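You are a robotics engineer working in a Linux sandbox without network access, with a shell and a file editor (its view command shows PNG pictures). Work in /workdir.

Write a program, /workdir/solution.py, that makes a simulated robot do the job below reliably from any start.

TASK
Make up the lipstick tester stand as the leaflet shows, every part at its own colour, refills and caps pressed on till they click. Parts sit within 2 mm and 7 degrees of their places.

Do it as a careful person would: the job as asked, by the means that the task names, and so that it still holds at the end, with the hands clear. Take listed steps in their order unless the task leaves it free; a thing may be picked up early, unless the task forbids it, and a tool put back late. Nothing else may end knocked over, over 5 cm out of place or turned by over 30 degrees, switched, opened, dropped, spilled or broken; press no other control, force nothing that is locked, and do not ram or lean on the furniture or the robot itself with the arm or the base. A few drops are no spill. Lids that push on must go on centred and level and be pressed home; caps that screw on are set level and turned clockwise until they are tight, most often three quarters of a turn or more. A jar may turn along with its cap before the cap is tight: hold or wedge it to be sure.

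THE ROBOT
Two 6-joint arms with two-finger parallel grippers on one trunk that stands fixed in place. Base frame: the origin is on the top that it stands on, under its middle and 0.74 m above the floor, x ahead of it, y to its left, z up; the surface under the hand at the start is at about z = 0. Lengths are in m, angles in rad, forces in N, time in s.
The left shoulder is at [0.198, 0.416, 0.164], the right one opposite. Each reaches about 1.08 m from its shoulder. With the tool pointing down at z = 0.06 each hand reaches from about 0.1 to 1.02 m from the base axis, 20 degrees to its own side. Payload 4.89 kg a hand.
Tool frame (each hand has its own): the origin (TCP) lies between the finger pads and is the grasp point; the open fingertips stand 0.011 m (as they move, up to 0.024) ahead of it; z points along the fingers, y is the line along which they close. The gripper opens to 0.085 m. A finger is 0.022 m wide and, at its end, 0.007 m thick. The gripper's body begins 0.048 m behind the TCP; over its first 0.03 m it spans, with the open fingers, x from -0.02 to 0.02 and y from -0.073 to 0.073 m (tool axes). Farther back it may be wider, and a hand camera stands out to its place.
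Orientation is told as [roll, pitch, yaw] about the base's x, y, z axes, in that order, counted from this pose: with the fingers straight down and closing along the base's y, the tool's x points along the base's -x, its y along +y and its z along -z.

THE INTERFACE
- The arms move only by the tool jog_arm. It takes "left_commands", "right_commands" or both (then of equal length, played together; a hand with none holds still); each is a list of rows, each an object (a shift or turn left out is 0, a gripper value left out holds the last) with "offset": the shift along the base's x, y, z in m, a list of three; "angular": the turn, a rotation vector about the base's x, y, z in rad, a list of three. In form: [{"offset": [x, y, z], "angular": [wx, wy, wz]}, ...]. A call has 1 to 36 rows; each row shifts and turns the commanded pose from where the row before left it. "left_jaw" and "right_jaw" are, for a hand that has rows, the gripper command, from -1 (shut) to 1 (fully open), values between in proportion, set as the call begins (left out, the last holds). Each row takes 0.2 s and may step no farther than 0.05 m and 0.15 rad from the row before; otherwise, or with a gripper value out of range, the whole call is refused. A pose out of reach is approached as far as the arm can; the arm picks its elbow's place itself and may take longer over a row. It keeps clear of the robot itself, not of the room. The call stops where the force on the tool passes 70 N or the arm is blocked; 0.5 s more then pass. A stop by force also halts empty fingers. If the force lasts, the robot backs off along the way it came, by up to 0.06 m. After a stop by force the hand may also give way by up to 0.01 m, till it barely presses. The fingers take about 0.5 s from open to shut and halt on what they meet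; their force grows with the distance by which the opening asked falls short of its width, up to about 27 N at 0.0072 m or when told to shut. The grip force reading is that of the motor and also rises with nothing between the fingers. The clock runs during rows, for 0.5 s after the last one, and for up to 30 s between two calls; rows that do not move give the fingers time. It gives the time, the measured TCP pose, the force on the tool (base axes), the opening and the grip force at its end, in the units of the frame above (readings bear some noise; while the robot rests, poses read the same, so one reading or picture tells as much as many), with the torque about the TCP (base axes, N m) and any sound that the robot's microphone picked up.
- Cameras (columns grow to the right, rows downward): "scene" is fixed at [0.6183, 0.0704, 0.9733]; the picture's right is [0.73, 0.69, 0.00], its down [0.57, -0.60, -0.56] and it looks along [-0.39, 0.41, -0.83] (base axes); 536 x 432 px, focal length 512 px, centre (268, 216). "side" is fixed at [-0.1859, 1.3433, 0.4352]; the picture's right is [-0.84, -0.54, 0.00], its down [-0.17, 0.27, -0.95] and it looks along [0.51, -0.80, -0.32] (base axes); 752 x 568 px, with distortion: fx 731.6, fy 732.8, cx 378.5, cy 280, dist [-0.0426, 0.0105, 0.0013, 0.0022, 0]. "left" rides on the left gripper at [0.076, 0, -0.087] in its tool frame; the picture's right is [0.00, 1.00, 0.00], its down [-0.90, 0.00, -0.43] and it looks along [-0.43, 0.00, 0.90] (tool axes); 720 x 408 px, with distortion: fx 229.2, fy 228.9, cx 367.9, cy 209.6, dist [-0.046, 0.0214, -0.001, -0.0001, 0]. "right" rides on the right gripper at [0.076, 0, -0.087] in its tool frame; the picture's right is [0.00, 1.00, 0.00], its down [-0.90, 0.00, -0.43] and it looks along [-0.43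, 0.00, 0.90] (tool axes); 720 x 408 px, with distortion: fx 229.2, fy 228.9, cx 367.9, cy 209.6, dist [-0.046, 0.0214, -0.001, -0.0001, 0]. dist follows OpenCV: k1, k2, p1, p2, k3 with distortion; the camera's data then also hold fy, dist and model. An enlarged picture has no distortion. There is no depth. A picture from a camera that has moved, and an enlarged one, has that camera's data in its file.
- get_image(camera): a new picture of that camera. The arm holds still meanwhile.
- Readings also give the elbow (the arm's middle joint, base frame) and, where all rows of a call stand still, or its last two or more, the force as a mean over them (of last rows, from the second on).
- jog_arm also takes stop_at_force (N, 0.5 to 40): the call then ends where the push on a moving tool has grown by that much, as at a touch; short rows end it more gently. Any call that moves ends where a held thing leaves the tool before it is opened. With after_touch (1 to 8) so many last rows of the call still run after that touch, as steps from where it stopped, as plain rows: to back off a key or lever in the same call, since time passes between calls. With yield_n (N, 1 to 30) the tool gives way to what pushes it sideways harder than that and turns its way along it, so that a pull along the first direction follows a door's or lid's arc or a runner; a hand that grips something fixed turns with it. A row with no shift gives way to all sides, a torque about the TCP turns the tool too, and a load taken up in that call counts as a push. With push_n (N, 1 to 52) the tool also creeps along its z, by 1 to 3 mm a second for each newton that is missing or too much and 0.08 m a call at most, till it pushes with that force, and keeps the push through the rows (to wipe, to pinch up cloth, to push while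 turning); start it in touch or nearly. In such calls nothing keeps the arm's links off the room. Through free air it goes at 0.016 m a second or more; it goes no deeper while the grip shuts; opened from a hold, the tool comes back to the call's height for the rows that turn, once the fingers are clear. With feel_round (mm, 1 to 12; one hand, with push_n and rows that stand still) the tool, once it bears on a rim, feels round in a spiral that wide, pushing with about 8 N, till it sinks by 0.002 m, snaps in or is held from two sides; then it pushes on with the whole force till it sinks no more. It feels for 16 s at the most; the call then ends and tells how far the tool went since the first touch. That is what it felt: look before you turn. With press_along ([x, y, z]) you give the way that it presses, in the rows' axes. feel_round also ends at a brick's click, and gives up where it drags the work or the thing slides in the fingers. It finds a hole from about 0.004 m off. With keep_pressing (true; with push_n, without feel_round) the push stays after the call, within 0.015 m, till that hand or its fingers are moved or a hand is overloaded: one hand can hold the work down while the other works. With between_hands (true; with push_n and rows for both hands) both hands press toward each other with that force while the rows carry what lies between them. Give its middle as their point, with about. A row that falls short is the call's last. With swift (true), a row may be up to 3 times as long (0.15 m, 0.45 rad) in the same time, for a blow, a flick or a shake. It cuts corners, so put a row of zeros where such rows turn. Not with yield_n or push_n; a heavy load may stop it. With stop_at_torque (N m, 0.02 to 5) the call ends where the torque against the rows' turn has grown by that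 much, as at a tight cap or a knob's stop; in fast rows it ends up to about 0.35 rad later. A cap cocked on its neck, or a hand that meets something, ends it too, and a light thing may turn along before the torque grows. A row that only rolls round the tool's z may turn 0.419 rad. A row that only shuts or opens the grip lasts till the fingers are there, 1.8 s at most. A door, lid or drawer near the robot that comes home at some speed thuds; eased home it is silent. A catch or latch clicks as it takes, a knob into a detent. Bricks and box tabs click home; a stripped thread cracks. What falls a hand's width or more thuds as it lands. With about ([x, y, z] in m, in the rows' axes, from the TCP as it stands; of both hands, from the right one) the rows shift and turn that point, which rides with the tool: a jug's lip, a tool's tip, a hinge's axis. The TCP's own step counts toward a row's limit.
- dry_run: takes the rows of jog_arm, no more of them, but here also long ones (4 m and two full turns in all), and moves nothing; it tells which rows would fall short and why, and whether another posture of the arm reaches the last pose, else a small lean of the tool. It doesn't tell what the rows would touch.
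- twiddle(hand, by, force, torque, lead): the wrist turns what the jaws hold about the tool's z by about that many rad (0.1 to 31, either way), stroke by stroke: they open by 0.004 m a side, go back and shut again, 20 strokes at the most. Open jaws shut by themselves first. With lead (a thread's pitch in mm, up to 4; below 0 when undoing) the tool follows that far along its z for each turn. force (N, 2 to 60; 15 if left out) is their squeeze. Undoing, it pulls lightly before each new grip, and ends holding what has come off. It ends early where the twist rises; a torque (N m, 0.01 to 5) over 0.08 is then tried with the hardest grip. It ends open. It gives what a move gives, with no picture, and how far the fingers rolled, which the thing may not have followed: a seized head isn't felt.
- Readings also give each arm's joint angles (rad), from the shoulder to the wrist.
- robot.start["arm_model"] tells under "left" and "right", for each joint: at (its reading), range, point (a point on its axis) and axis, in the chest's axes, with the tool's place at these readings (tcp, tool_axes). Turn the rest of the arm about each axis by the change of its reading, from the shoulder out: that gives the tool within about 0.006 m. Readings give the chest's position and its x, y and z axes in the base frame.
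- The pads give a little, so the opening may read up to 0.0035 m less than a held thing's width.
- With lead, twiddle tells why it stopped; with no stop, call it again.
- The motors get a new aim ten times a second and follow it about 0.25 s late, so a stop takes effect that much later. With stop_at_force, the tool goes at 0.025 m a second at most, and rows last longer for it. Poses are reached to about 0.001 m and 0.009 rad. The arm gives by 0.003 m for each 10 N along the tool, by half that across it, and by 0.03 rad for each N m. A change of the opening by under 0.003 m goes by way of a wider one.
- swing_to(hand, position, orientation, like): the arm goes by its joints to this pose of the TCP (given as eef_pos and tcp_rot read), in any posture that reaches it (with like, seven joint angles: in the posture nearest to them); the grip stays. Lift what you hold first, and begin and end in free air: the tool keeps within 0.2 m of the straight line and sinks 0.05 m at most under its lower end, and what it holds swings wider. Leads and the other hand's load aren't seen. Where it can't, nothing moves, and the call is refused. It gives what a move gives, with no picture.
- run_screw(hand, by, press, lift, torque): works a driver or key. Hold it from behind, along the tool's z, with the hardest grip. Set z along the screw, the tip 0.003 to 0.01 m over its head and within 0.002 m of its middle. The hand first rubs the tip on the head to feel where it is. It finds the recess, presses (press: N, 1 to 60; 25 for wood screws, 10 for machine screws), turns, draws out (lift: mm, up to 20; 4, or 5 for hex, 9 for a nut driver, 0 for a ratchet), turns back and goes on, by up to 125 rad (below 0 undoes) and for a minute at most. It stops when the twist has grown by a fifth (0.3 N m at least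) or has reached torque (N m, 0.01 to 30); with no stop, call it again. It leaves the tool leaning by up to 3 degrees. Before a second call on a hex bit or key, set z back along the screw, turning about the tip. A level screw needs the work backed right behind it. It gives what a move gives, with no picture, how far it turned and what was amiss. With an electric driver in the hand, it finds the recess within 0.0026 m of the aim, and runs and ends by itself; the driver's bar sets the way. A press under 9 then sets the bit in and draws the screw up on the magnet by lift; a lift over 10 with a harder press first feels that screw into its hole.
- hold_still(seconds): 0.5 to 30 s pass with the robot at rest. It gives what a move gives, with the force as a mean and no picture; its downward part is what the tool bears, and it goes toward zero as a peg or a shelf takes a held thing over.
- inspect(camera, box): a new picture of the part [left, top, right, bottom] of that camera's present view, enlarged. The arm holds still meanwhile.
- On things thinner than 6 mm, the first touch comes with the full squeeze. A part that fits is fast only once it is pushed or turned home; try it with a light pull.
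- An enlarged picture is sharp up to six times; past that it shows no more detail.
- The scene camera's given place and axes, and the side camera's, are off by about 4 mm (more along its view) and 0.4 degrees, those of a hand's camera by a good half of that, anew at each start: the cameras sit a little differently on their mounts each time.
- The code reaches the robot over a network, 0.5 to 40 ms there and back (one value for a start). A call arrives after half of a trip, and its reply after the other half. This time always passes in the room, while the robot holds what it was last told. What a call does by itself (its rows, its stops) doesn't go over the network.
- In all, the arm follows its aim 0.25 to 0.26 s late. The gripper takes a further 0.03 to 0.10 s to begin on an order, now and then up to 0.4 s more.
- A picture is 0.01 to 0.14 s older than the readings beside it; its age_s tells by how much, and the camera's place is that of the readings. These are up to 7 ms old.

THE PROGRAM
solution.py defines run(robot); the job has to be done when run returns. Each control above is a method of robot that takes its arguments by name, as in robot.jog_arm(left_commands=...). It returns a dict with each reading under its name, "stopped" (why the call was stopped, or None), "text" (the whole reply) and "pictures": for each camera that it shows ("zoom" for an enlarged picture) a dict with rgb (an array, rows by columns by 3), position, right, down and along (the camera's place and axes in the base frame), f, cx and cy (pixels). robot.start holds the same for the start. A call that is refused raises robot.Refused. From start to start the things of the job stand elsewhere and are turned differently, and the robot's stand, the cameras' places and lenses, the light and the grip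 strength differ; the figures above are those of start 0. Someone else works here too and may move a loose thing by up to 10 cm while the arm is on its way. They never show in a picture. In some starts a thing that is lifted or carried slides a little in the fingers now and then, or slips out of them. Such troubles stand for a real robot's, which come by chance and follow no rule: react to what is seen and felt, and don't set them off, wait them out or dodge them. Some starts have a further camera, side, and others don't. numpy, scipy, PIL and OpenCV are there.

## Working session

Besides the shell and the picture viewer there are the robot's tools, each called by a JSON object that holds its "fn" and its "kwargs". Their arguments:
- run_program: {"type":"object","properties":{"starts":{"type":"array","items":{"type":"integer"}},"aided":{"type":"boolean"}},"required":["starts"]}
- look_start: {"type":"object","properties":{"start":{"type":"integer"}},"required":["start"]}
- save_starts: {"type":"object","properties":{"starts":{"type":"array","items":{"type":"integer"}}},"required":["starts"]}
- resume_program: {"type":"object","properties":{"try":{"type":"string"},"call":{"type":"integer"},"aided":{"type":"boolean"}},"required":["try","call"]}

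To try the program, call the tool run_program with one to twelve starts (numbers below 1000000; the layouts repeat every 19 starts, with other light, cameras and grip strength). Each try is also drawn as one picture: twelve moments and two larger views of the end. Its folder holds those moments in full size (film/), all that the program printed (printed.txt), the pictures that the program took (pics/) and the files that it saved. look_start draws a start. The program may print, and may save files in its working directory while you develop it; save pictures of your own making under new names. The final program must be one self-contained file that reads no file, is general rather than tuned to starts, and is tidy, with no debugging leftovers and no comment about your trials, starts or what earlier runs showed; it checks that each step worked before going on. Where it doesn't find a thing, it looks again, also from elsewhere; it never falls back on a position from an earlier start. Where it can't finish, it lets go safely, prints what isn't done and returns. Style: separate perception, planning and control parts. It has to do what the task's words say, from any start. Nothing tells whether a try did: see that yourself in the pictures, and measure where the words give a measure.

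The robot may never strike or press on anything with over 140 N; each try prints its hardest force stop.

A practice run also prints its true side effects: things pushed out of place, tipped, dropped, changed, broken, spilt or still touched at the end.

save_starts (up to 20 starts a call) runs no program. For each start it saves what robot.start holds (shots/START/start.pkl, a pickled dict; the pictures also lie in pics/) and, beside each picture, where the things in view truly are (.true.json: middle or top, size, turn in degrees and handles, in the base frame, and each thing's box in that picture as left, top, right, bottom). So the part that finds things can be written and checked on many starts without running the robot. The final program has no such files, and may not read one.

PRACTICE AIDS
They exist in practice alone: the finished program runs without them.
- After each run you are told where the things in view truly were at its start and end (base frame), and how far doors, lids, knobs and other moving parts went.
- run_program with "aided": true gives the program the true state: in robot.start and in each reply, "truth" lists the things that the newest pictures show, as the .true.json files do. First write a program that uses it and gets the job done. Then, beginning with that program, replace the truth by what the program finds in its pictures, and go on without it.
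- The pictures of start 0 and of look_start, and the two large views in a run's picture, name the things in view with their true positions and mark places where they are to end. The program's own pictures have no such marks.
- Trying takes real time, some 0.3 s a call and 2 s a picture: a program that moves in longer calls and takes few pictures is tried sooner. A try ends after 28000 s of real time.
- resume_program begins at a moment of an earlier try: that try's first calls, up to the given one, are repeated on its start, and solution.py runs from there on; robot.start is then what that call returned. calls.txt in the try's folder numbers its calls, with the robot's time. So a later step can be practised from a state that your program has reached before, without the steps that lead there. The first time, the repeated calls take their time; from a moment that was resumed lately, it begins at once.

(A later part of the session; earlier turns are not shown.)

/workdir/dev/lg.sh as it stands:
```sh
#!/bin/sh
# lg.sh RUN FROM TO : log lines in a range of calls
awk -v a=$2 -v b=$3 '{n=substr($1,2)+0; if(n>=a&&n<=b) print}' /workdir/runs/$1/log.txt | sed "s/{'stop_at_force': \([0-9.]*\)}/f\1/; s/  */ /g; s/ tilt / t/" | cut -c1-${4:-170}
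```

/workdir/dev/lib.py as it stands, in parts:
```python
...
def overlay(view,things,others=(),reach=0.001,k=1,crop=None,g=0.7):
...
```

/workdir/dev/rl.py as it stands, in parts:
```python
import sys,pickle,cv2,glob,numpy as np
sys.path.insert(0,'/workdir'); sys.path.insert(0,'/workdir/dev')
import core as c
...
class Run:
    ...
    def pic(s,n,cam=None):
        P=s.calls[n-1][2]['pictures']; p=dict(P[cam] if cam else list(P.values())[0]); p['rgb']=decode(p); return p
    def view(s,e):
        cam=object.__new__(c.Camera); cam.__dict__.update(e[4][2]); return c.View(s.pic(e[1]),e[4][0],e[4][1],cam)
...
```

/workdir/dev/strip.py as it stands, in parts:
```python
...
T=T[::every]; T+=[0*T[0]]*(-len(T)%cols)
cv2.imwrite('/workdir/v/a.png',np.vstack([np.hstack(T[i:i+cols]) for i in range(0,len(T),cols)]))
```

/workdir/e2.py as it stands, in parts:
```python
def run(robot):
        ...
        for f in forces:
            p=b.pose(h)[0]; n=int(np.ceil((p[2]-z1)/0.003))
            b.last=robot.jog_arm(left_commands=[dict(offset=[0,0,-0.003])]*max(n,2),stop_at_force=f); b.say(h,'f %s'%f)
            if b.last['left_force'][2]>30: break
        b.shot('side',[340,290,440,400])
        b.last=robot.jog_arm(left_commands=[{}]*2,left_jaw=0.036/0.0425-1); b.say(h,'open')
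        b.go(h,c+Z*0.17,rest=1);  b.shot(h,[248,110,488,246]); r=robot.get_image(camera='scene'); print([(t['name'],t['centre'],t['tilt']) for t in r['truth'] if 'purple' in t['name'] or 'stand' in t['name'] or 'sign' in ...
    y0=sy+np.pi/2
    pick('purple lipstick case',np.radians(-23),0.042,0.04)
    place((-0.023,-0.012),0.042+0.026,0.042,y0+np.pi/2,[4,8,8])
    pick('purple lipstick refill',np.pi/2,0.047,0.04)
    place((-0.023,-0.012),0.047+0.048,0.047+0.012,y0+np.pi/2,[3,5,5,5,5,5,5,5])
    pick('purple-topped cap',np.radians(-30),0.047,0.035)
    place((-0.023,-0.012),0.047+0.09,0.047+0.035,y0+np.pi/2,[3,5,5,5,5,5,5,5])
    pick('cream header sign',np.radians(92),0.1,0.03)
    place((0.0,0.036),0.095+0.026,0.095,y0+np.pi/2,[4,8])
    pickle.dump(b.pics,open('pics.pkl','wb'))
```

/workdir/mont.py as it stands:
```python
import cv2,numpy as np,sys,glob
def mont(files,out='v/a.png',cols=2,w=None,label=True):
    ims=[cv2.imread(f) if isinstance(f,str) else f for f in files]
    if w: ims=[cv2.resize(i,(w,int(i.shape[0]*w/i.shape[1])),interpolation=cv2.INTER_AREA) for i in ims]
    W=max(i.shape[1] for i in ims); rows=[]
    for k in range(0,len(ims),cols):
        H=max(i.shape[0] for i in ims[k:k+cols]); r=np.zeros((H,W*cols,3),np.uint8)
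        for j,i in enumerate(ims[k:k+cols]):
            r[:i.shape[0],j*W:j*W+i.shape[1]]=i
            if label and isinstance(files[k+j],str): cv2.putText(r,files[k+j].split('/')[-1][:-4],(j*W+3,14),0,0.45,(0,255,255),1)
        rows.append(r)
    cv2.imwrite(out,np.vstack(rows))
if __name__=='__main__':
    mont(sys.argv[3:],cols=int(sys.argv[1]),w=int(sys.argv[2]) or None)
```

```bash
cd /workdir && cat dev/rec.py; sh dev/lg.sh 031_start150 84 200 210
```

```text
# ---- practice recorder
import pickle, time as _time, traceback
LOG, CALLS, TRUTH, EVENTS = [], [], {}, []
def _tn(t): return {'case':'%s lipstick case','cap':'%s-topped cap','refill':'%s lipstick refill','sign':'%scream header sign','stand':'%sblack tester stand'}[t.kind]%t.colour
def _f(v, k=1000, d=1): return '(' + ' '.join(('%.' + str(d) + 'f') % (k * x) for x in v) + ')'
def _log(*a, loud=False):
    line = '#%d %.0fs ' % (len(CALLS), next((x[2]['time'] for x in CALLS[::-1] if 'time' in x[2]), 0)) + ' '.join(map(str, a)); LOG.append(line)
    if loud: print(line)
class _Rec:
    def __init__(self, robot): self.robot, self.start, self.Refused = robot, robot.start, robot.Refused
    def __getattr__(self, name):
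        def call(**k):
            r = getattr(self.robot, name)(**k); s = dict(r)
            s['pictures'] = {c: dict(p, rgb=cv2.imencode('.jpg', p['rgb'], [cv2.IMWRITE_JPEG_QUALITY, 98, cv2.IMWRITE_JPEG_SAMPLING_FACTOR, cv2.IMWRITE_JPEG_SAMPLING_FACTOR_444])[1]) for c, p in (r.get('pictures') or {}).items()}
            CALLS.append((name, k, s))
            for t in r.get('truth', []) or []: TRUTH[t['name']] = t
            if name == 'jog_arm' and (r['stopped'] or r.get('heard') or 'stop_at_force' in k or 'push_n' in k):
                _log('  jog', {a: b for a, b in k.items() if 'commands' not in a}, _f(r['left_eef_pos']), 'F', _f(r['left_force'], 1), 'w%.1f' % (1e3 * r['left_gripper_width']), r.get('heard') or '', (r['stopped'] or '').replace('stopped in row', 'STOP').replace('(left hand): ', '').replace('the force on the tool changed by as much as was asked', 'touch').split(';')[0][:110], [x for x in r if ' ' in x and 'joint' not in x and 'chest' not in x and 'stop' not in x] or '')
            return r
        return call
def _err(t):
    T = TRUTH.get(_tn(t))
    return 'err ' + _f(t.middle - T['centre']) + ' tilt %.0f/%d' % (np.degrees(t.tilt), T['tilt']) if T else ''
def _watch(name, show):
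    fn = globals()[name]
    def w(*a, **k):
        r = fn(*a, **k); _log(' ', name, show(r, *a))
        views = [x for y in a for x in (y if isinstance(y, list) else [y]) if isinstance(x, View)]
        if views:
            EVENTS.append((name, len(CALLS), [replace(x, clutter=None, table=None, loose=dict(x.loose), seated=set(x.seated), rejected=list(x.rejected)) if isinstance(x, Scene) else None if isinstance(x, (View, list)) else x for x in a],
                       r, (views[0].tool, views[0].opening, dict(vars(views[0].camera))), dict(TRUTH), [(v.call, v.tool, v.opening) for v in views]))
        return r
    globals()[name] = w
_vinit = View.__init__
def _vi(self, *a): _vinit(self, *a); self.call = len(CALLS)
View.__init__ = _vi
def _d(r, t): return 'None' if r is None else '%s s%.2f d%s a%s %s' % (r.name, r.score, _f(r.middle - t.middle), _f(rotvec(axes(r.pose) @ axes(t.pose).T), 57.3), _err(r))
for n in ('see_loose', 'see_held', 'see_gripped'): _watch(n, lambda r, p, *a: _d(r, p))
_watch('see_stand', lambda r, v, s, *a: 'same' if r is s.stand else _d(r, s.stand)); _watch('locate_stand', lambda r, v, s: _d(r, s.stand))
_watch('see_seated', lambda r, k, v, s: '%d %s' % (len(v), _d(r, s.seat(*k))))
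_ps = lambda ps: '; '.join('%s %.2f %s' % (p.name, p.score, _err(p) or _f(p.middle, 1, 3) + ' t%.0f' % np.degrees(p.tilt)) for p in ps if p)
_watch('find_parts', lambda r, *a: _ps(r)); _watch('find_sign', lambda r, *a: _ps([r])); _watch('find_fallen_sign', lambda r, v, *a: '%d views ' % len(v) + _ps([r]) + (' at ' + _f(r.middle, 1, 3) + ' up %.0f' % np.degrees(bearing(r.pose[:3, 2])) if r else ''))
def _method(cls, name, show=None, loud=False):
    fn = getattr(cls, name)
    def w(self, *a, **k):
        if not show: _log(name, [x for x in a if isinstance(x, tuple)] or '', loud=loud)
        r = fn(self, *a, **k)
        if show: _log(' ', name, show(self, r, *a))
        return r
    setattr(cls, name, w)
for n in ('bring_home', 'line_up', 'press_home', 'release', 'review', 'stand_views', 'find_stand_again', 'set_down', 'search', 'slide_sign', 'make_room'): _method(Job, n)
_method(Hand, 'feel_round', loud=True)
_method(Planner, 'transfer', lambda s, r, p, *a: 'c%.1f' % r[0] + (' lean %.0f doubt %.1f direct %s' % (r[1][1].lean, r[1][1].doubt, r[1][2]) if r[1] else ''))
def _surveyed(s, r):
    import zlib; pickle.dump(zlib.compress(pickle.dumps((s.scene.clutter, s.scene.table))), open('maps.pkl', 'wb'))
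    return 'cam %s %s' % (_f(s.hand.camera.offset - s.hand.camera.told), _f(s.hand.camera.twist))
_method(Job, 'first_survey', _surveyed)
def _tinit(self, *a): Exception.__init__(self, *a); _log('TROUBLE', *a, loud=sum('TROUBLE' in l for l in LOG) < 5)
Trouble.__init__ = _tinit
_run = run
def run(robot):
    t0 = _time.process_time()
    try: _run(_Rec(robot))
    except Exception: print(traceback.format_exc()[-900:])
    finally:
        import resource; _log('end cpu %.0f rss %d' % (_time.process_time() - t0, resource.getrusage(0).ru_maxrss // 1024), loud=True); open('log.txt', 'w').write('\n'.join(LOG) + '\n')
        def plain(x):
            if isinstance(x, (Thing, Scene)): return (type(x).__name__, {k: plain(v) for k, v in vars(x).items()})
            if isinstance(x, dict): return {k: plain(v) for k, v in x.items()}
            return type(x)(plain(v) for v in x) if isinstance(x, (list, tuple)) else x
        pickle.dump(dict(calls=CALLS, events=plain(EVENTS), start=dict(robot.start)), open('rec.pkl', 'wb'))
_watch('leads', lambda r, k, v, s: ' '.join(_f(origin(x.pose)[:2], 1, 3) for x in r[:6]) + ' | true ' + str([(TRUTH[n]['centre'], TRUTH[n]['tilt']) for n in TRUTH if n == _tn(Thing(*k, None))]))

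_eh = Job.empty_hand
def _empty(self):
    import sys
    if not isinstance(sys.exc_info()[1], Trouble) or sys.exc_info()[1].__cause__: _log('FAULT', traceback.format_exc()[-700:], loud=True)
    _eh(self)
Job.empty_hand = _empty
Thing.name = property(lambda self: f"{self.colour} {self.kind}".strip())
#84 156s jog f4 (214.1 761.0 51.2) F (-0.8 -0.9 -0.2) w40.6 
#85 157s jog f4 (214.5 759.9 42.9) F (-0.5 -0.4 -0.1) w40.6 
#87 158s see_gripped pink case s0.62 d(-0.1 0.5 -0.1) a(0.0 0.0 0.0) err (-0.1 0.0 -0.1) t0/0
#88 160s line_up 
#90 163s see_held pink case s0.92 d(-0.1 -0.2 0.0) a(-0.4 -0.0 -0.0) err (-0.3 -0.3 -0.5) t0/0
#90 163s see_stand stand s0.85 d(-0.2 -0.4 0.0) a(0.0 0.0 0.0) err (-0.6 -0.6 0.0) t0/0
#92 168s jog f4 (239.0 592.3 77.0) F (0.6 0.5 0.4) w22.1 
#93 168s see_held pink case s0.94 d(0.1 -0.1 0.0) a(0.1 0.0 0.0) err (0.4 -0.2 -0.1) t0/1
#93 168s see_stand same
#94 170s press_home 
#95 174s jog f5 (238.7 593.1 55.3) F (-0.3 0.4 -0.7) w22.1 STOP 19 touch 
#95 174s release 
#99 177s see_stand stand s0.98 d(0.0 -0.3 0.0) a(0.0 0.0 -0.1) err (-0.5 -0.9 0.0) t0/0
#99 177s see_seated 1 pink case s0.93 d(-0.2 -0.0 0.4) a(0.0 0.0 0.0) err (-0.3 -0.6 0.4) t0/0
#99 177s bring_home [('case', 'orange')]
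#99 177s transfer c0.8 lean 0 doubt 0.0 direct True
#102 183s see_loose orange case s0.97 d(1.8 1.5 0.0) a(0.0 0.0 -0.4) err (0.7 -0.3 0.0) t0/0
#104 187s jog f4 (438.6 565.1 50.1) F (-0.2 -0.2 -0.3) w39.7 
#105 188s jog f4 (438.4 565.3 41.8) F (0.0 0.9 0.5) w39.7 
#107 190s see_gripped orange case s0.89 d(0.1 -0.1 0.1) a(0.0 0.0 0.0) err (-0.0 0.2 0.1) t0/0
#108 191s line_up 
#110 196s see_held orange case s0.88 d(0.1 -0.2 0.0) a(-0.4 -0.0 -0.0) err (0.1 0.8 0.1) t0/0
#110 196s see_stand stand s0.98 d(-0.1 0.3 0.0) a(0.0 0.0 0.1) err (-0.6 -0.6 0.0) t0/0
#112 201s jog f4 (235.9 635.7 75.3) F (-0.7 0.5 0.2) w21.8 
#113 201s see_held orange case s0.91 d(0.0 -0.1 0.1) a(-0.0 -0.0 0.0) err (-0.0 0.3 -0.4) t0/1
#113 201s see_stand stand s0.98 d(0.3 -0.4 0.0) a(0.0 0.0 -0.0) err (-0.4 -0.9 0.0) t0/0
#114 202s press_home 
#115 206s jog f5 (236.0 636.3 54.0) F (0.7 -0.2 -0.6) w21.8 STOP 19 touch 
#115 206s release 
#119 210s see_stand stand s0.98 d(-0.3 0.1 0.0) a(0.0 0.0 0.0) err (-0.7 -0.8 0.0) t0/0
#119 210s see_seated 1 orange case s0.96 d(-0.1 -0.1 0.0) a(0.0 0.0 0.0) err (-0.2 0.3 0.0) t0/0
#119 210s bring_home [('case', 'red')]
#119 210s transfer c0.9 lean 0 doubt 0.0 direct True
#122 217s see_loose red case s0.81 d(2.5 2.9 0.0) a(0.0 0.0 -2.6) err (0.0 0.3 0.0) t0/0
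#124 220s jog f4 (525.9 849.8 49.6) F (0.3 -0.7 0.5) w39.4 
#125 222s jog f4 (525.8 849.7 41.5) F (-0.7 -0.7 -0.4) w39.4 
#127 223s see_gripped red case s0.88 d(0.5 -0.5 0.0) a(0.0 0.0 0.0) err (0.1 -0.7 0.0) t0/0
#128 224s line_up 
#130 230s see_held red case s0.87 d(0.3 -0.1 -0.1) a(-0.2 -0.0 -0.0) err (-0.0 0.2 0.0) t0/0
#130 230s see_stand stand s0.98 d(0.3 -0.2 0.0) a(0.0 0.0 -0.0) err (-0.4 -1.0 0.0) t0/0
#132 235s jog f4 (233.0 681.4 75.3) F (0.5 -0.5 -0.6) w21.8 
#133 235s see_held red case s0.91 d(-0.1 -0.1 0.0) a(-0.4 -0.0 0.0) err (0.2 0.8 -0.3) t0/0
#133 235s see_stand stand s0.98 d(-0.1 0.1 0.0) a(0.0 0.0 0.0) err (-0.5 -0.9 0.0) t0/0
#134 237s press_home 
#135 241s jog f5 (232.7 681.9 53.5) F (0.2 0.5 0.9) w21.8 STOP 19 touch 
#135 241s release 
#139 245s see_stand stand s0.98 d(0.0 -0.0 0.0) a(0.0 0.0 -0.0) err (-0.5 -0.9 0.0) t0/0
#139 245s see_seated 1 red case s0.96 d(-0.4 -0.2 0.0) a(0.0 0.0 0.0) err (-0.2 0.0 0.0) t0/0
#139 245s bring_home [('refill', 'purple')]
#139 245s transfer c0.7 lean 10 doubt 0.0 direct True
#142 250s see_loose purple refill s0.77 d(1.9 1.3 0.0) a(0.0 0.0 0.0) err (-0.2 -0.1 0.5) t0/0
#144 254s jog f4 (329.7 432.8 56.7) F (-0.2 0.0 0.3) w34.4 
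#145 255s jog f4 (329.8 432.0 49.1) F (0.2 0.0 -0.4) w34.4 
#147 256s see_gripped purple refill s0.65 d(0.2 0.1 0.0) a(0.0 0.0 0.0) err (-0.2 0.0 0.5) t0/0
#148 258s line_up 
#150 262s see_held purple refill s0.82 d(0.0 -0.0 0.0) a(0.0 -0.0 0.0) err (-0.2 -0.3 0.2) t0/0
#150 262s see_stand stand s0.91 d(0.1 0.7 0.0) a(0.0 0.0 0.0) err (-0.5 -0.2 0.0) t0/0
#152 266s jog f4 (244.2 547.1 105.1) F (0.8 -0.1 0.0) w15.4 
#153 266s see_held purple refill s0.76 d(0.0 -0.0 0.0) a(0.0 -0.0 0.0) err (-0.1 -0.8 -0.1) t0/0
#153 266s see_stand stand s0.85 d(-0.0 0.2 0.0) a(0.0 0.0 -0.0) err (-0.5 0.1 0.0) t0/0
#154 267s press_home 
#155 269s jog f5 (244.3 548.5 102.9) F (-1.4 1.0 3.3) w15.4 STOP 4 touch 
#155 269s feel_round 
#156 273s jog {'push_n': 8, 'feel_round': 5, 'press_along': [0, 0, -1]} (244.3 550.5 97.8) F (-0.1 0.4 1.9) w15.4 STOP 3 it sank and bears again, or is held from two sides ['left_mean force', 'right_mean force'
#157 274s jog f5 (244.7 550.8 97.0) F (-0.6 0.9 2.3) w15.4 STOP 5 touch 
#158 276s line_up 
#160 277s see_held purple refill s0.82 d(-0.0 0.0 0.0) a(-0.0 0.0 -0.0) err (0.2 0.1 0.6) t0/0
#160 277s see_stand stand s0.91 d(0.1 -0.2 0.0) a(0.0 0.0 0.0) err (-0.4 -0.1 0.0) t0/0
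#162 281s jog f4 (244.1 547.4 105.2) F (0.3 -0.8 0.3) w15.4 
#163 281s see_held purple refill s0.77 d(-0.0 -0.0 0.0) a(0.0 -0.0 -0.0) err (-0.3 -0.4 0.0) t0/0
#163 281s see_stand stand s0.88 d(0.3 0.3 0.0) a(0.0 0.0 -0.0) err (-0.1 0.2 0.0) t0/0
#164 283s press_home 
#165 284s jog f5 (243.9 548.1 103.2) F (-0.3 1.0 1.5) w15.4 STOP 3 touch 
#165 284s feel_round 
#166 287s jog {'push_n': 8, 'feel_round': 5, 'press_along': [0, 0, -1]} (242.9 549.3 97.2) F (-1.2 0.0 1.2) w15.4 STOP 3 it sank and bears again, or is held from two sides ['left_mean force', 'right_mean force'
#167 289s jog f5 (243.4 550.5 96.2) F (0.3 0.8 1.2) w15.4 STOP 5 touch 
#168 290s set_down 
#170 294s see_held purple refill s0.69 d(-0.0 0.0 0.0) a(0.0 -0.0 -0.0) err (-0.1 -0.7 0.6) t0/0
#171 296s jog f3 (388.4 481.0 57.4) F (0.3 0.0 -1.3) w15.4 
#172 299s jog f2 (388.7 481.1 49.8) F (0.5 -0.5 -0.1) w15.4 STOP 10 touch 
#175 302s review 
#175 302s stand_views 
#181 317s see_stand stand s0.94 d(-0.6 -0.9 0.0) a(0.0 0.0 0.1) err (-0.7 -0.7 0.0) t0/0
#181 317s see_stand stand s0.96 d(-0.5 -0.8 0.0) a(0.0 0.0 -0.0) err (-0.6 -0.6 0.0) t0/0
#181 317s see_stand stand s0.88 d(-1.0 -0.6 0.0) a(0.0 0.0 -0.1) err (-1.2 -0.4 0.0) t0/0
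#181 317s see_seated 3 orange case s0.88 d(-0.3 -0.3 0.5) a(0.0 0.0 0.0) err (-0.5 0.3 0.5) t0/0
#181 317s see_seated 3 pink case s0.83 d(-0.3 -0.2 0.6) a(0.0 0.0 0.0) err (-0.7 -0.5 0.6) t0/0
#181 317s see_seated 3 None
#181 317s see_seated 3 red case s0.79 d(-0.6 -0.3 0.3) a(0.0 0.0 0.0) err (-0.7 0.2 0.3) t0/0
#181 317s TROUBLE the part does not go in
#181 317s bring_home [('case', 'purple')]
#181 317s search [('case', 'purple')]
#189 342s locate_stand stand s0.92 d(0.3 0.3 0.0) a(0.0 0.0 -0.0) err (-0.6 -0.3 0.0) t0/0
#189 342s find_parts orange refill 0.83 err (-0.8 -0.5 0.5) t0/0; red cap 0.75 err (0.5 0.3 0.0) tilt 0/0; orange cap 0.74 err (0.7 0.2 0.0) tilt 0/0; pink cap 0.72 err (0.2 0.2 0.0) tilt 0/0; purple refill 0.7
#189 342s stand_views 
#195 359s see_stand stand s0.96 d(0.0 -0.5 0.0) a(0.0 0.0 -0.0) err (-0.5 -0.8 0.0) t0/0
#195 359s see_stand stand s0.91 d(-0.2 -0.7 0.0) a(0.0 0.0 -0.1) err (-0.7 -1.0 0.0) t0/0
#195 359s see_stand stand s0.85 d(-0.4 0.2 0.0) a(0.0 0.0 -0.1) err (-0.9 -0.1 0.0) t0/0
#195 359s see_seated 3 None
#195 359s leads (0.242 0.540) (0.032 0.712) (0.007 0.321) (0.095 0.227) (0.132 0.435) (0.049 0.331) | true [([0.247, 0.539, 0.038], 53)]
```

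```bash
cd /workdir && sh dev/lg.sh 031_start150 50 84 210; cat dev/lib.py | head -60; cat > /tmp/m1.py <<'E'
import sys; sys.path.insert(0,'/workdir/dev')
from rl import *
R=Run('031_start150')
ims=[]
for n in (79,150,153,160,163,177):
    try: p=R.pic(n)
    except Exception as e: print(n,e); continue
    im=p['rgb'].copy(); cv2.putText(im,str(n),(10,30),0,1,(255,255,0),2); ims.append(cv2.resize(im,(600,int(600*im.shape[0]/im.shape[1]))))
h=max(i.shape[0] for i in ims); ims=[np.pad(i,((0,h-i.shape[0]),(0,0),(0,0))) for i in ims]
while len(ims)%2: ims.append(ims[0]*0)
cv2.imwrite('/workdir/v/a.png',np.vstack([np.hstack(ims[i:i+2]) for i in range(0,len(ims),2)])[...,::-1])
for e in R.events:
    if e[1] in (73,79,99,139,150,153,160,163,181): 
        T=e[5]
        print(e[0],e[1],{k:(v['centre'],v['tilt']) for k,v in T.items() if 'purple lipstick' in k or 'stand' in k})
E
OMP_NUM_THREADS=1 python3 /tmp/m1.py
```

```text
#51 89s jog f4 (400.4 735.6 54.0) F (0.0 -0.3 0.5) w39.9 
#52 90s jog f4 (403.3 733.6 46.6) F (0.5 -0.9 0.1) w39.9 
#54 92s see_held purple case s0.62 d(0.1 6.4 -7.4) a(9.0 5.2 2.4) err (1.5 7.1 -5.4) t17/3
#54 92s see_gripped purple case s0.62 d(0.2 6.7 -7.3) a(9.0 5.2 2.4) err (1.5 7.1 -5.4) t17/3
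#55 94s line_up 
#57 100s see_held purple case s0.62 d(-0.6 0.0 -0.1) a(-0.0 0.4 -0.0) err (4.1 -2.8 -6.6) t1/13
#57 100s see_stand stand s0.86 d(0.1 0.6 0.0) a(0.0 0.0 -0.0) err (-0.4 0.1 0.0) t0/0
#59 105s jog f4 (249.3 547.3 86.9) F (-0.7 -0.3 -0.9) w23.2 
#60 105s see_held purple case s0.61 d(0.7 -0.3 -6.1) a(0.0 -0.3 -0.0) err (5.2 -3.0 -12.7) t1/13
#60 105s see_stand stand s0.81 d(-0.1 -0.1 0.0) a(0.0 0.0 0.0) err (-0.5 0.0 0.0) t0/0
#62 109s see_held purple case s0.64 d(-0.3 -0.0 0.0) a(-0.0 0.2 0.0) err (4.4 -2.4 -12.4) t0/13
#62 109s see_stand stand s0.88 d(0.2 0.1 0.0) a(0.0 0.0 -0.0) err (-0.3 0.1 0.0) t0/0
#64 114s jog f4 (248.6 547.8 92.0) F (-0.5 0.4 -0.9) w22.6 
#65 114s see_held purple case s0.58 d(0.1 -0.1 0.0) a(0.0 -0.0 -0.0) err (5.1 -3.7 -12.5) t0/13
#65 114s see_stand stand s0.80 d(-0.1 -0.3 0.0) a(0.0 0.0 -0.0) err (-0.4 -0.1 0.0) t0/0
#66 116s press_home 
#67 120s jog f5 (249.0 548.4 74.1) F (-0.5 0.3 1.6) w22.6 STOP 17 touch 
#67 120s release 
#71 124s see_stand stand s0.93 d(-0.0 -0.1 0.0) a(0.0 0.0 0.0) err (-0.4 -0.2 0.0) t0/0
#71 124s see_seated 1 purple case s0.54 d(-1.3 -0.2 -2.3) a(0.0 0.0 0.0) err (3.6 -3.0 -16.3) t0/11
#71 124s bring_home [('case', 'pink')]
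#71 124s transfer c1.7 lean 10 doubt 0.0 direct True
#74 130s see_loose pink case s0.60 d(0.2 1.8 0.0) a(0.0 0.0 0.4) err (-0.1 -0.3 0.0) t0/0
#80 146s find_parts pink case 0.61 err (-0.2 -1.0 0.0) t0/0; orange cap 0.51 err (0.8 -0.7 0.0) tilt 0/0
#80 146s transfer c1.6 lean 10 doubt 0.0 direct True
#82 152s see_loose pink case s0.60 d(0.2 0.5 0.0) a(0.0 0.0 -0.0) err (-0.1 -0.5 0.0) t0/0
#84 156s jog f4 (214.1 761.0 51.2) F (-0.8 -0.9 -0.2) w40.6 
import sys,pickle,cv2,glob,numpy as np
sys.path.insert(0,'/workdir')
from mont import mont
np.set_printoptions(precision=4,suppress=True,linewidth=170)
def load(f):
    D=pickle.load(open(f,'rb'))
    for p in D['pics']: p['rgb']=cv2.imdecode(p.pop('png'),1)
    return D
def survey(s): return load(sorted(glob.glob(f'/workdir/runs/*_start{s}/survey.pkl'))[-1])
def bgr(p,g=1.): return (255*(p['rgb'][...,::-1]/255.)**g).astype('u1')
def views_of(D,pics=None):
    from core import Camera,View,Arm
    arm=Arm('left',D['start'])
    P=pics or [p for p in D['pics'][4:] if p['cam']=='left']
    cam=Camera(P[0],P[0]['tool']); V=[View(p,p['tool'],p['w'],cam,arm.capsules(arm.joints(p['tool']))[:5]) for p in P]; cam.balance(V); return cam,V
def tname(t): return {'case':'%s lipstick case','cap':'%s-topped cap','refill':'%s lipstick refill','sign':'%scream header sign','stand':'%sblack tester stand'}[t.kind]%t.colour
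def overlay(view,things,others=(),reach=0.001,k=1,crop=None,g=0.7):
    from core import Edges,carry
    im=cv2.resize((255*(view.rgb[...,::-1]/255.)**g).astype('u1'),None,fx=k,fy=k,interpolation=cv2.INTER_CUBIC); allp=[]
    for t in things:
        e=Edges(t,view,reach,[o for o in others if o is not t]); P=view.project(carry(t.pose,e.points)); er=e.errors(t.pose); allp.append(view.project(t.corners))
        for p,w,r in zip(P,e.weights/e.trust,er):
            cv2.circle(im,tuple(np.int32(((p+.5)*k-.5)*16)),16,(0,255,0) if w>.4 and abs(r)<2 else (0,0,255),-1,cv2.LINE_AA,4)
    if crop:
        c=(np.concatenate(allp).min(0)+np.concatenate(allp).max(0))/2*k; x,y=np.clip(c-np.array(crop)/2,0,np.maximum(0,np.array(im.shape[1::-1])-crop)).astype(int); im=im[y:y+crop[1],x:x+crop[0]]
    return im
def perceive(s):
    import core as c
    D=survey(s); cam,V=views_of(D); stand,cols=c.find_stand(V)
    stand=c.calibrate(cam,stand,c.best_views(V,stand.middle,6))
    rack=c.find_rack(V); return D,cam,V,stand,cols,c.find_parts(V,c.Scene(stand,cols,None,None,rack)),c.find_sign(V)
def draw_map(H,table,truth=None,things=()):
    import core as c
    im=cv2.applyColorMap(np.uint8(np.clip(H/0.13,0,1)*255),cv2.COLORMAP_JET); im[H==0]=(0,0,0); im[(H==0)&table]=(70,70,70)
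    for n,t in (truth or {}).items():
        P=c.carry(c.standing(t['centre'],np.radians(t['yaw'])),c.square(t['size'][0]/2,t['size'][1]/2)); cv2.polylines(im,[np.int32(c.TABLE_GRID.cells(P))],True,(255,255,255),1)
    return cv2.rotate(im,cv2.ROTATE_90_COUNTERCLOCKWISE)[:,::-1]
import core as _c
_c.Thing.name = property(lambda self: f"{self.colour} {self.kind}".strip())
79 list index out of range
see_stand 99 {'black tester stand': ([0.25, 0.615, 0.013], 0), 'purple lipstick case': ([0.248, 0.54, 0.037], 57), 'purple lipstick refill': ([0.33, 0.429, 0.031], 0)}
see_seated 99 {'black tester stand': ([0.25, 0.615, 0.013], 0), 'purple lipstick case': ([0.248, 0.54, 0.037], 57), 'purple lipstick refill': ([0.33, 0.429, 0.031], 0)}
see_stand 139 {'black tester stand': ([0.25, 0.615, 0.013], 0), 'purple lipstick case': ([0.248, 0.54, 0.037], 57), 'purple lipstick refill': ([0.33, 0.429, 0.031], 0)}
see_seated 139 {'black tester stand': ([0.25, 0.615, 0.013], 0), 'purple lipstick case': ([0.248, 0.54, 0.037], 57), 'purple lipstick refill': ([0.33, 0.429, 0.031], 0)}
see_held 150 {'black tester stand': ([0.25, 0.615, 0.013], 0), 'purple lipstick case': ([0.248, 0.54, 0.037], 57), 'purple lipstick refill': ([0.242, 0.545, 0.146], 0)}
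see_stand 150 {'black tester stand': ([0.25, 0.615, 0.013], 0), 'purple lipstick case': ([0.248, 0.54, 0.037], 57), 'purple lipstick refill': ([0.242, 0.545, 0.146], 0)}
see_held 153 {'black tester stand': ([0.25, 0.615, 0.013], 0), 'purple lipstick case': ([0.248, 0.54, 0.037], 57), 'purple lipstick refill': ([0.242, 0.546, 0.087], 0)}
see_stand 153 {'black tester stand': ([0.25, 0.615, 0.013], 0), 'purple lipstick case': ([0.248, 0.54, 0.037], 57), 'purple lipstick refill': ([0.242, 0.546, 0.087], 0)}
see_held 160 {'black tester stand': ([0.25, 0.615, 0.013], 0), 'purple lipstick case': ([0.248, 0.539, 0.038], 55), 'purple lipstick refill': ([0.241, 0.545, 0.146], 0)}
see_stand 160 {'black tester stand': ([0.25, 0.615, 0.013], 0), 'purple lipstick case': ([0.248, 0.539, 0.038], 55), 'purple lipstick refill': ([0.241, 0.545, 0.146], 0)}
see_held 163 {'black tester stand': ([0.25, 0.615, 0.013], 0), 'purple lipstick case': ([0.248, 0.539, 0.038], 55), 'purple lipstick refill': ([0.242, 0.546, 0.087], 0)}
see_stand 163 {'black tester stand': ([0.25, 0.615, 0.013], 0), 'purple lipstick case': ([0.248, 0.539, 0.038], 55), 'purple lipstick refill': ([0.242, 0.546, 0.087], 0)}
see_stand 181 {'black tester stand': ([0.25, 0.615, 0.013], 0), 'purple lipstick case': ([0.247, 0.539, 0.038], 53), 'purple lipstick refill': ([0.386, 0.48, 0.031], 0)}
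see_stand 181 {'black tester stand': ([0.25, 0.615, 0.013], 0), 'purple lipstick case': ([0.247, 0.539, 0.038], 53), 'purple lipstick refill': ([0.386, 0.48, 0.031], 0)}
see_stand 181 {'black tester stand': ([0.25, 0.615, 0.013], 0), 'purple lipstick case': ([0.247, 0.539, 0.038], 53), 'purple lipstick refill': ([0.386, 0.48, 0.031], 0)}
see_seated 181 {'black tester stand': ([0.25, 0.615, 0.013], 0), 'purple lipstick case': ([0.247, 0.539, 0.038], 53), 'purple lipstick refill': ([0.386, 0.48, 0.031], 0)}
see_seated 181 {'black tester stand': ([0.25, 0.615, 0.013], 0), 'purple lipstick case': ([0.247, 0.539, 0.038], 53), 'purple lipstick refill': ([0.386, 0.48, 0.031], 0)}
see_seated 181 {'black tester stand': ([0.25, 0.615, 0.013], 0), 'purple lipstick case': ([0.247, 0.539, 0.038], 53), 'purple lipstick refill': ([0.386, 0.48, 0.031], 0)}
see_seated 181 {'black tester stand': ([0.25, 0.615, 0.013], 0), 'purple lipstick case': ([0.247, 0.539, 0.038], 53), 'purple lipstick refill': ([0.386, 0.48, 0.031], 0)}
```

View /workdir/v/a.png

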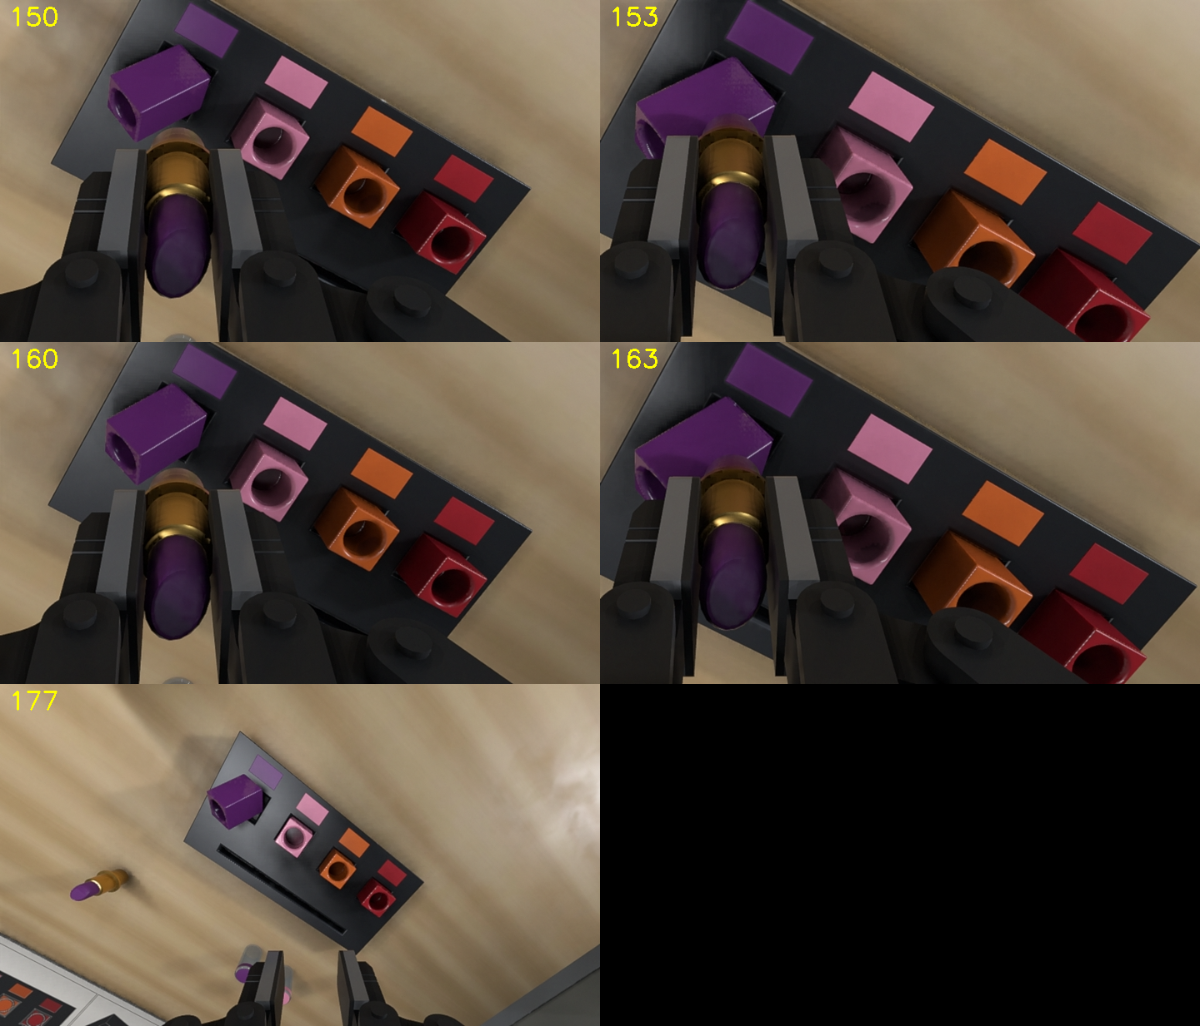

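```bash
cd /workdir && sh dev/lg.sh 031_start150 20 54 250; cat > dev/pm.py <<'E'
import sys; sys.path.insert(0,'/workdir/dev')
from rl import *
# pm.py RUN n1,n2,... [w cols] : pictures with the fitted thing overlaid
R=Run(sys.argv[1]); W=int(sys.argv[3]) if len(sys.argv)>3 else 520; C=int(sys.argv[4]) if len(sys.argv)>4 else 2
ims=[]
for n in map(int,sys.argv[2].split(',')):
    E=[e for e in R.events if e[1]==n and isinstance(e[3],c.Thing) and e[3].kind!='stand' and len(e[6])==1]
    if E: im=overlay(R.view(E[-1]),[E[-1][3]])
    else: im=R.pic(n)['rgb'][...,::-1].copy()
    im=cv2.resize(im,(W,int(W*im.shape[0]/im.shape[1])),interpolation=cv2.INTER_AREA); cv2.putText(im,str(n),(6,22),0,.7,(0,255,255),2); ims.append(im)
h=max(i.shape[0] for i in ims); ims=[np.pad(i,((0,h-i.shape[0]),(0,0),(0,0))) for i in ims]
while len(ims)%C: ims.append(ims[0]*0)
cv2.imwrite('/workdir/v/a.png',np.vstack([np.hstack(ims[i:i+C]) for i in range(0,len(ims),C)]))
E
OMP_NUM_THREADS=1 python3 dev/pm.py 031_start150 49,54,57,60,65,71 600
```

```text
#31 31s find_sign sign 0.83 err (-2.5 -0.5 0.0) t0/0
#31 31s find_parts orange case 0.80 err (-1.1 -1.8 0.0) t0/0; red case 0.75 err (-2.5 -2.6 0.0) tilt 0/0; pink case 0.74 err (-0.3 -2.1 0.0) tilt 0/0; orange refill 0.73 err (-1.5 -0.8 0.5) tilt 0/0; pink cap 0.68 err (-1.0 -1.9 0.0) tilt 0/0; purple
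#37 53s see_stand stand s0.84 d(1.6 0.9 0.0) a(0.0 0.0 0.0) err (0.9 -1.3 0.0) t0/0
#37 53s see_stand stand s0.91 d(-0.7 1.2 0.0) a(0.0 0.0 -0.1) err (-1.4 -1.0 0.0) t0/0
#37 53s see_stand stand s0.93 d(0.6 2.9 0.0) a(0.0 0.0 -0.0) err (-0.0 0.7 0.0) t0/0
#37 53s first_survey cam (-2.6 2.2 2.8) (-3.2 4.4 4.0)
#37 53s bring_home [('case', 'purple')]
#37 53s transfer c0.7 lean 10 doubt 0.0 direct True
#40 59s see_loose purple case s0.56 d(0.8 2.4 0.0) a(0.0 0.0 -0.8) err (-0.2 -0.2 0.0) t0/0
#47 74s find_parts orange cap 0.70 err (-0.1 -0.2 0.0) t0/0; red cap 0.65 err (-0.1 0.1 0.9) tilt 1/0; pink cap 0.62 err (-0.9 -0.3 0.9) tilt 0/0; pink case 0.47 err (168.6 -74.8 41.7) tilt 44/0; purple case 0.43 err (3.0 1.7 2.9) tilt 13/0
#47 74s transfer c1.2 lean 20 doubt 0.0 direct True
#49 86s see_loose purple case s0.69 d(-0.6 -0.2 0.0) a(0.0 0.0 0.0) err (2.3 1.5 2.9) t13/0
#51 89s jog f4 (400.4 735.6 54.0) F (0.0 -0.3 0.5) w39.9 
#52 90s jog f4 (403.3 733.6 46.6) F (0.5 -0.9 0.1) w39.9 
#54 92s see_held purple case s0.62 d(0.1 6.4 -7.4) a(9.0 5.2 2.4) err (1.5 7.1 -5.4) t17/3
#54 92s see_gripped purple case s0.62 d(0.2 6.7 -7.3) a(9.0 5.2 2.4) err (1.5 7.1 -5.4) t17/3
```

View /workdir/v/a.png

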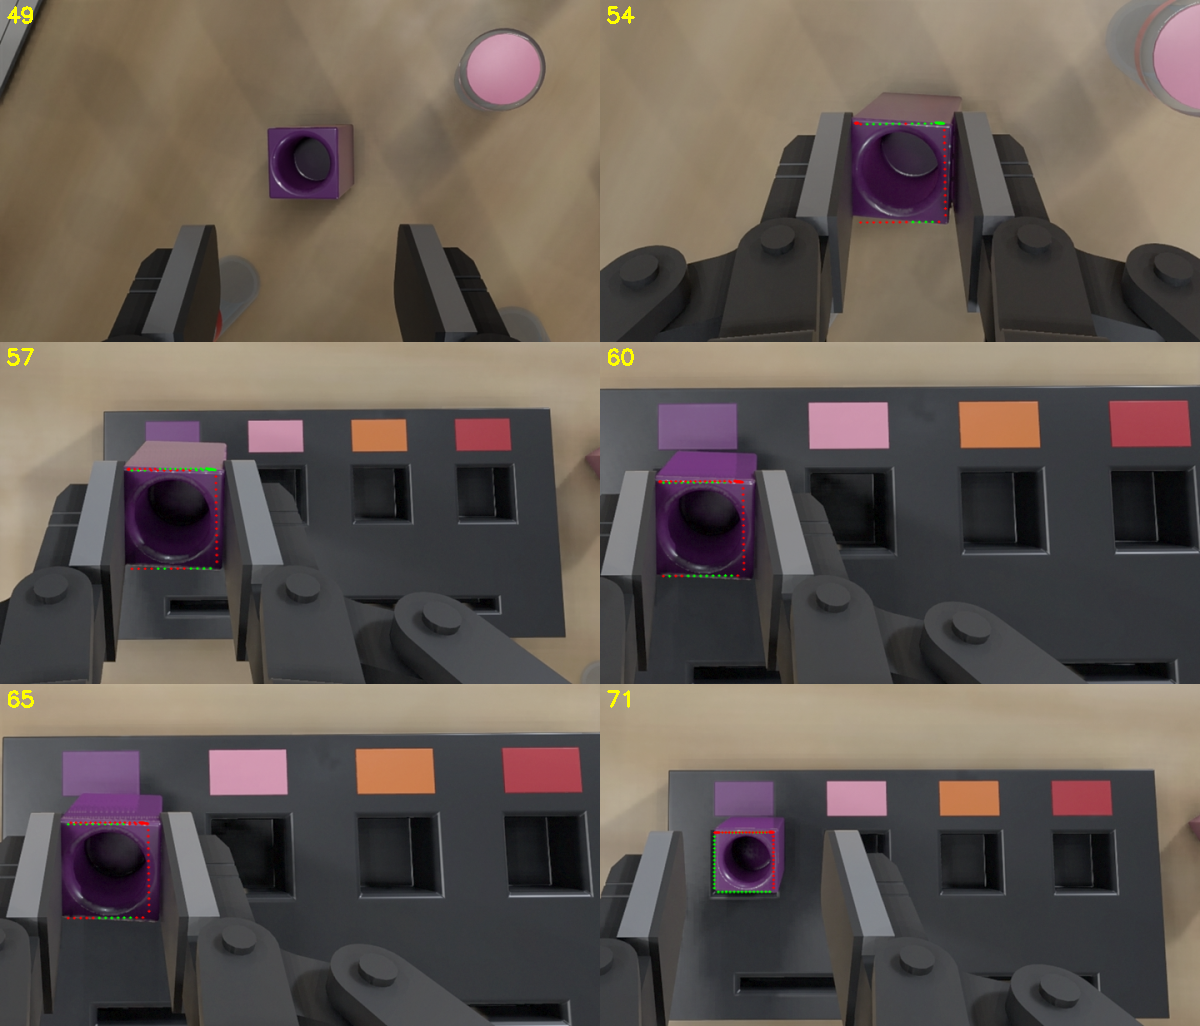

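```bash
cd /workdir && ls runs | awk -F_ '{print $1}' | uniq -c | tail -14; du -sh runs; df -h /workdir | tail -1; cat runs/02[4-9]_*/log.txt runs/031_*/log.txt | grep 'see_seated 1 ' | grep -v None | awk '{k=$6; if($5=="sign")k="sign"; for(i=1;i<=NF;i++) if($i~/^s0\./) s=substr($i,2); print k,s}' | sort -k1,1 -k2,2n | awk '{a[$1]=a[$1]" "$2; n[$1]++} END{for(k in a) print k,n[k],substr(a[k],1,200)}'; grep -c 'see_seated 1 None' runs/02[4-9]_*/log.txt | grep -v ':0'
```

```text
      1 018
      1 019
      6 020
      1 021
      1 022
      1 023
      8 024
     10 025
     10 026
      1 027
      1 028
     10 029
     10 030
      3 031
5.9G	runs
/dev/vda        252G  7.5G   74G  10% /
cap 155  0.70 0.72 0.73 0.73 0.74 0.74 0.74 0.74 0.75 0.76 0.76 0.77 0.77 0.77 0.77 0.77 0.78 0.78 0.78 0.79 0.79 0.79 0.79 0.79 0.79 0.80 0.80 0.80 0.80 0.80 0.80 0.80 0.80 0.80 0.80 0.81 0.81 0.81 0.81 0.81
refill 156  0.66 0.66 0.67 0.68 0.70 0.71 0.72 0.72 0.72 0.73 0.74 0.74 0.75 0.75 0.76 0.76 0.76 0.76 0.76 0.77 0.77 0.78 0.78 0.78 0.78 0.78 0.78 0.79 0.79 0.79 0.79 0.79 0.80 0.80 0.81 0.81 0.81 0.81 0.81 0.81
case 163  0.54 0.59 0.60 0.64 0.65 0.66 0.68 0.73 0.73 0.74 0.75 0.76 0.77 0.77 0.78 0.78 0.78 0.79 0.79 0.80 0.80 0.81 0.81 0.82 0.82 0.83 0.84 0.84 0.84 0.84 0.85 0.85 0.86 0.86 0.86 0.87 0.88 0.88 0.88 0.88
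runs/024_start110/log.txt:2
runs/024_start111/log.txt:2
runs/024_start114/log.txt:4
runs/024_start116/log.txt:2
runs/024_start117/log.txt:2
runs/025_start118/log.txt:1
runs/025_start119/log.txt:1
runs/025_start121/log.txt:1
runs/025_start122/log.txt:1
runs/025_start123/log.txt:1
runs/025_start124/log.txt:1
runs/025_start125/log.txt:1
runs/025_start126/log.txt:1
runs/025_start127/log.txt:1
runs/026_start128/log.txt:1
runs/026_start129/log.txt:1
runs/026_start130/log.txt:1
runs/026_start131/log.txt:1
runs/026_start133/log.txt:1
runs/026_start135/log.txt:1
runs/026_start136/log.txt:1
runs/026_start139/log.txt:1
runs/027_start132/log.txt:2
runs/028_start132/log.txt:2
runs/029_start140/log.txt:1
runs/029_start141/log.txt:2
runs/029_start142/log.txt:2
runs/029_start143/log.txt:1
runs/029_start144/log.txt:1
runs/029_start145/log.txt:1
runs/029_start146/log.txt:2
runs/029_start147/log.txt:2
runs/029_start148/log.txt:1
runs/029_start149/log.txt:2
```

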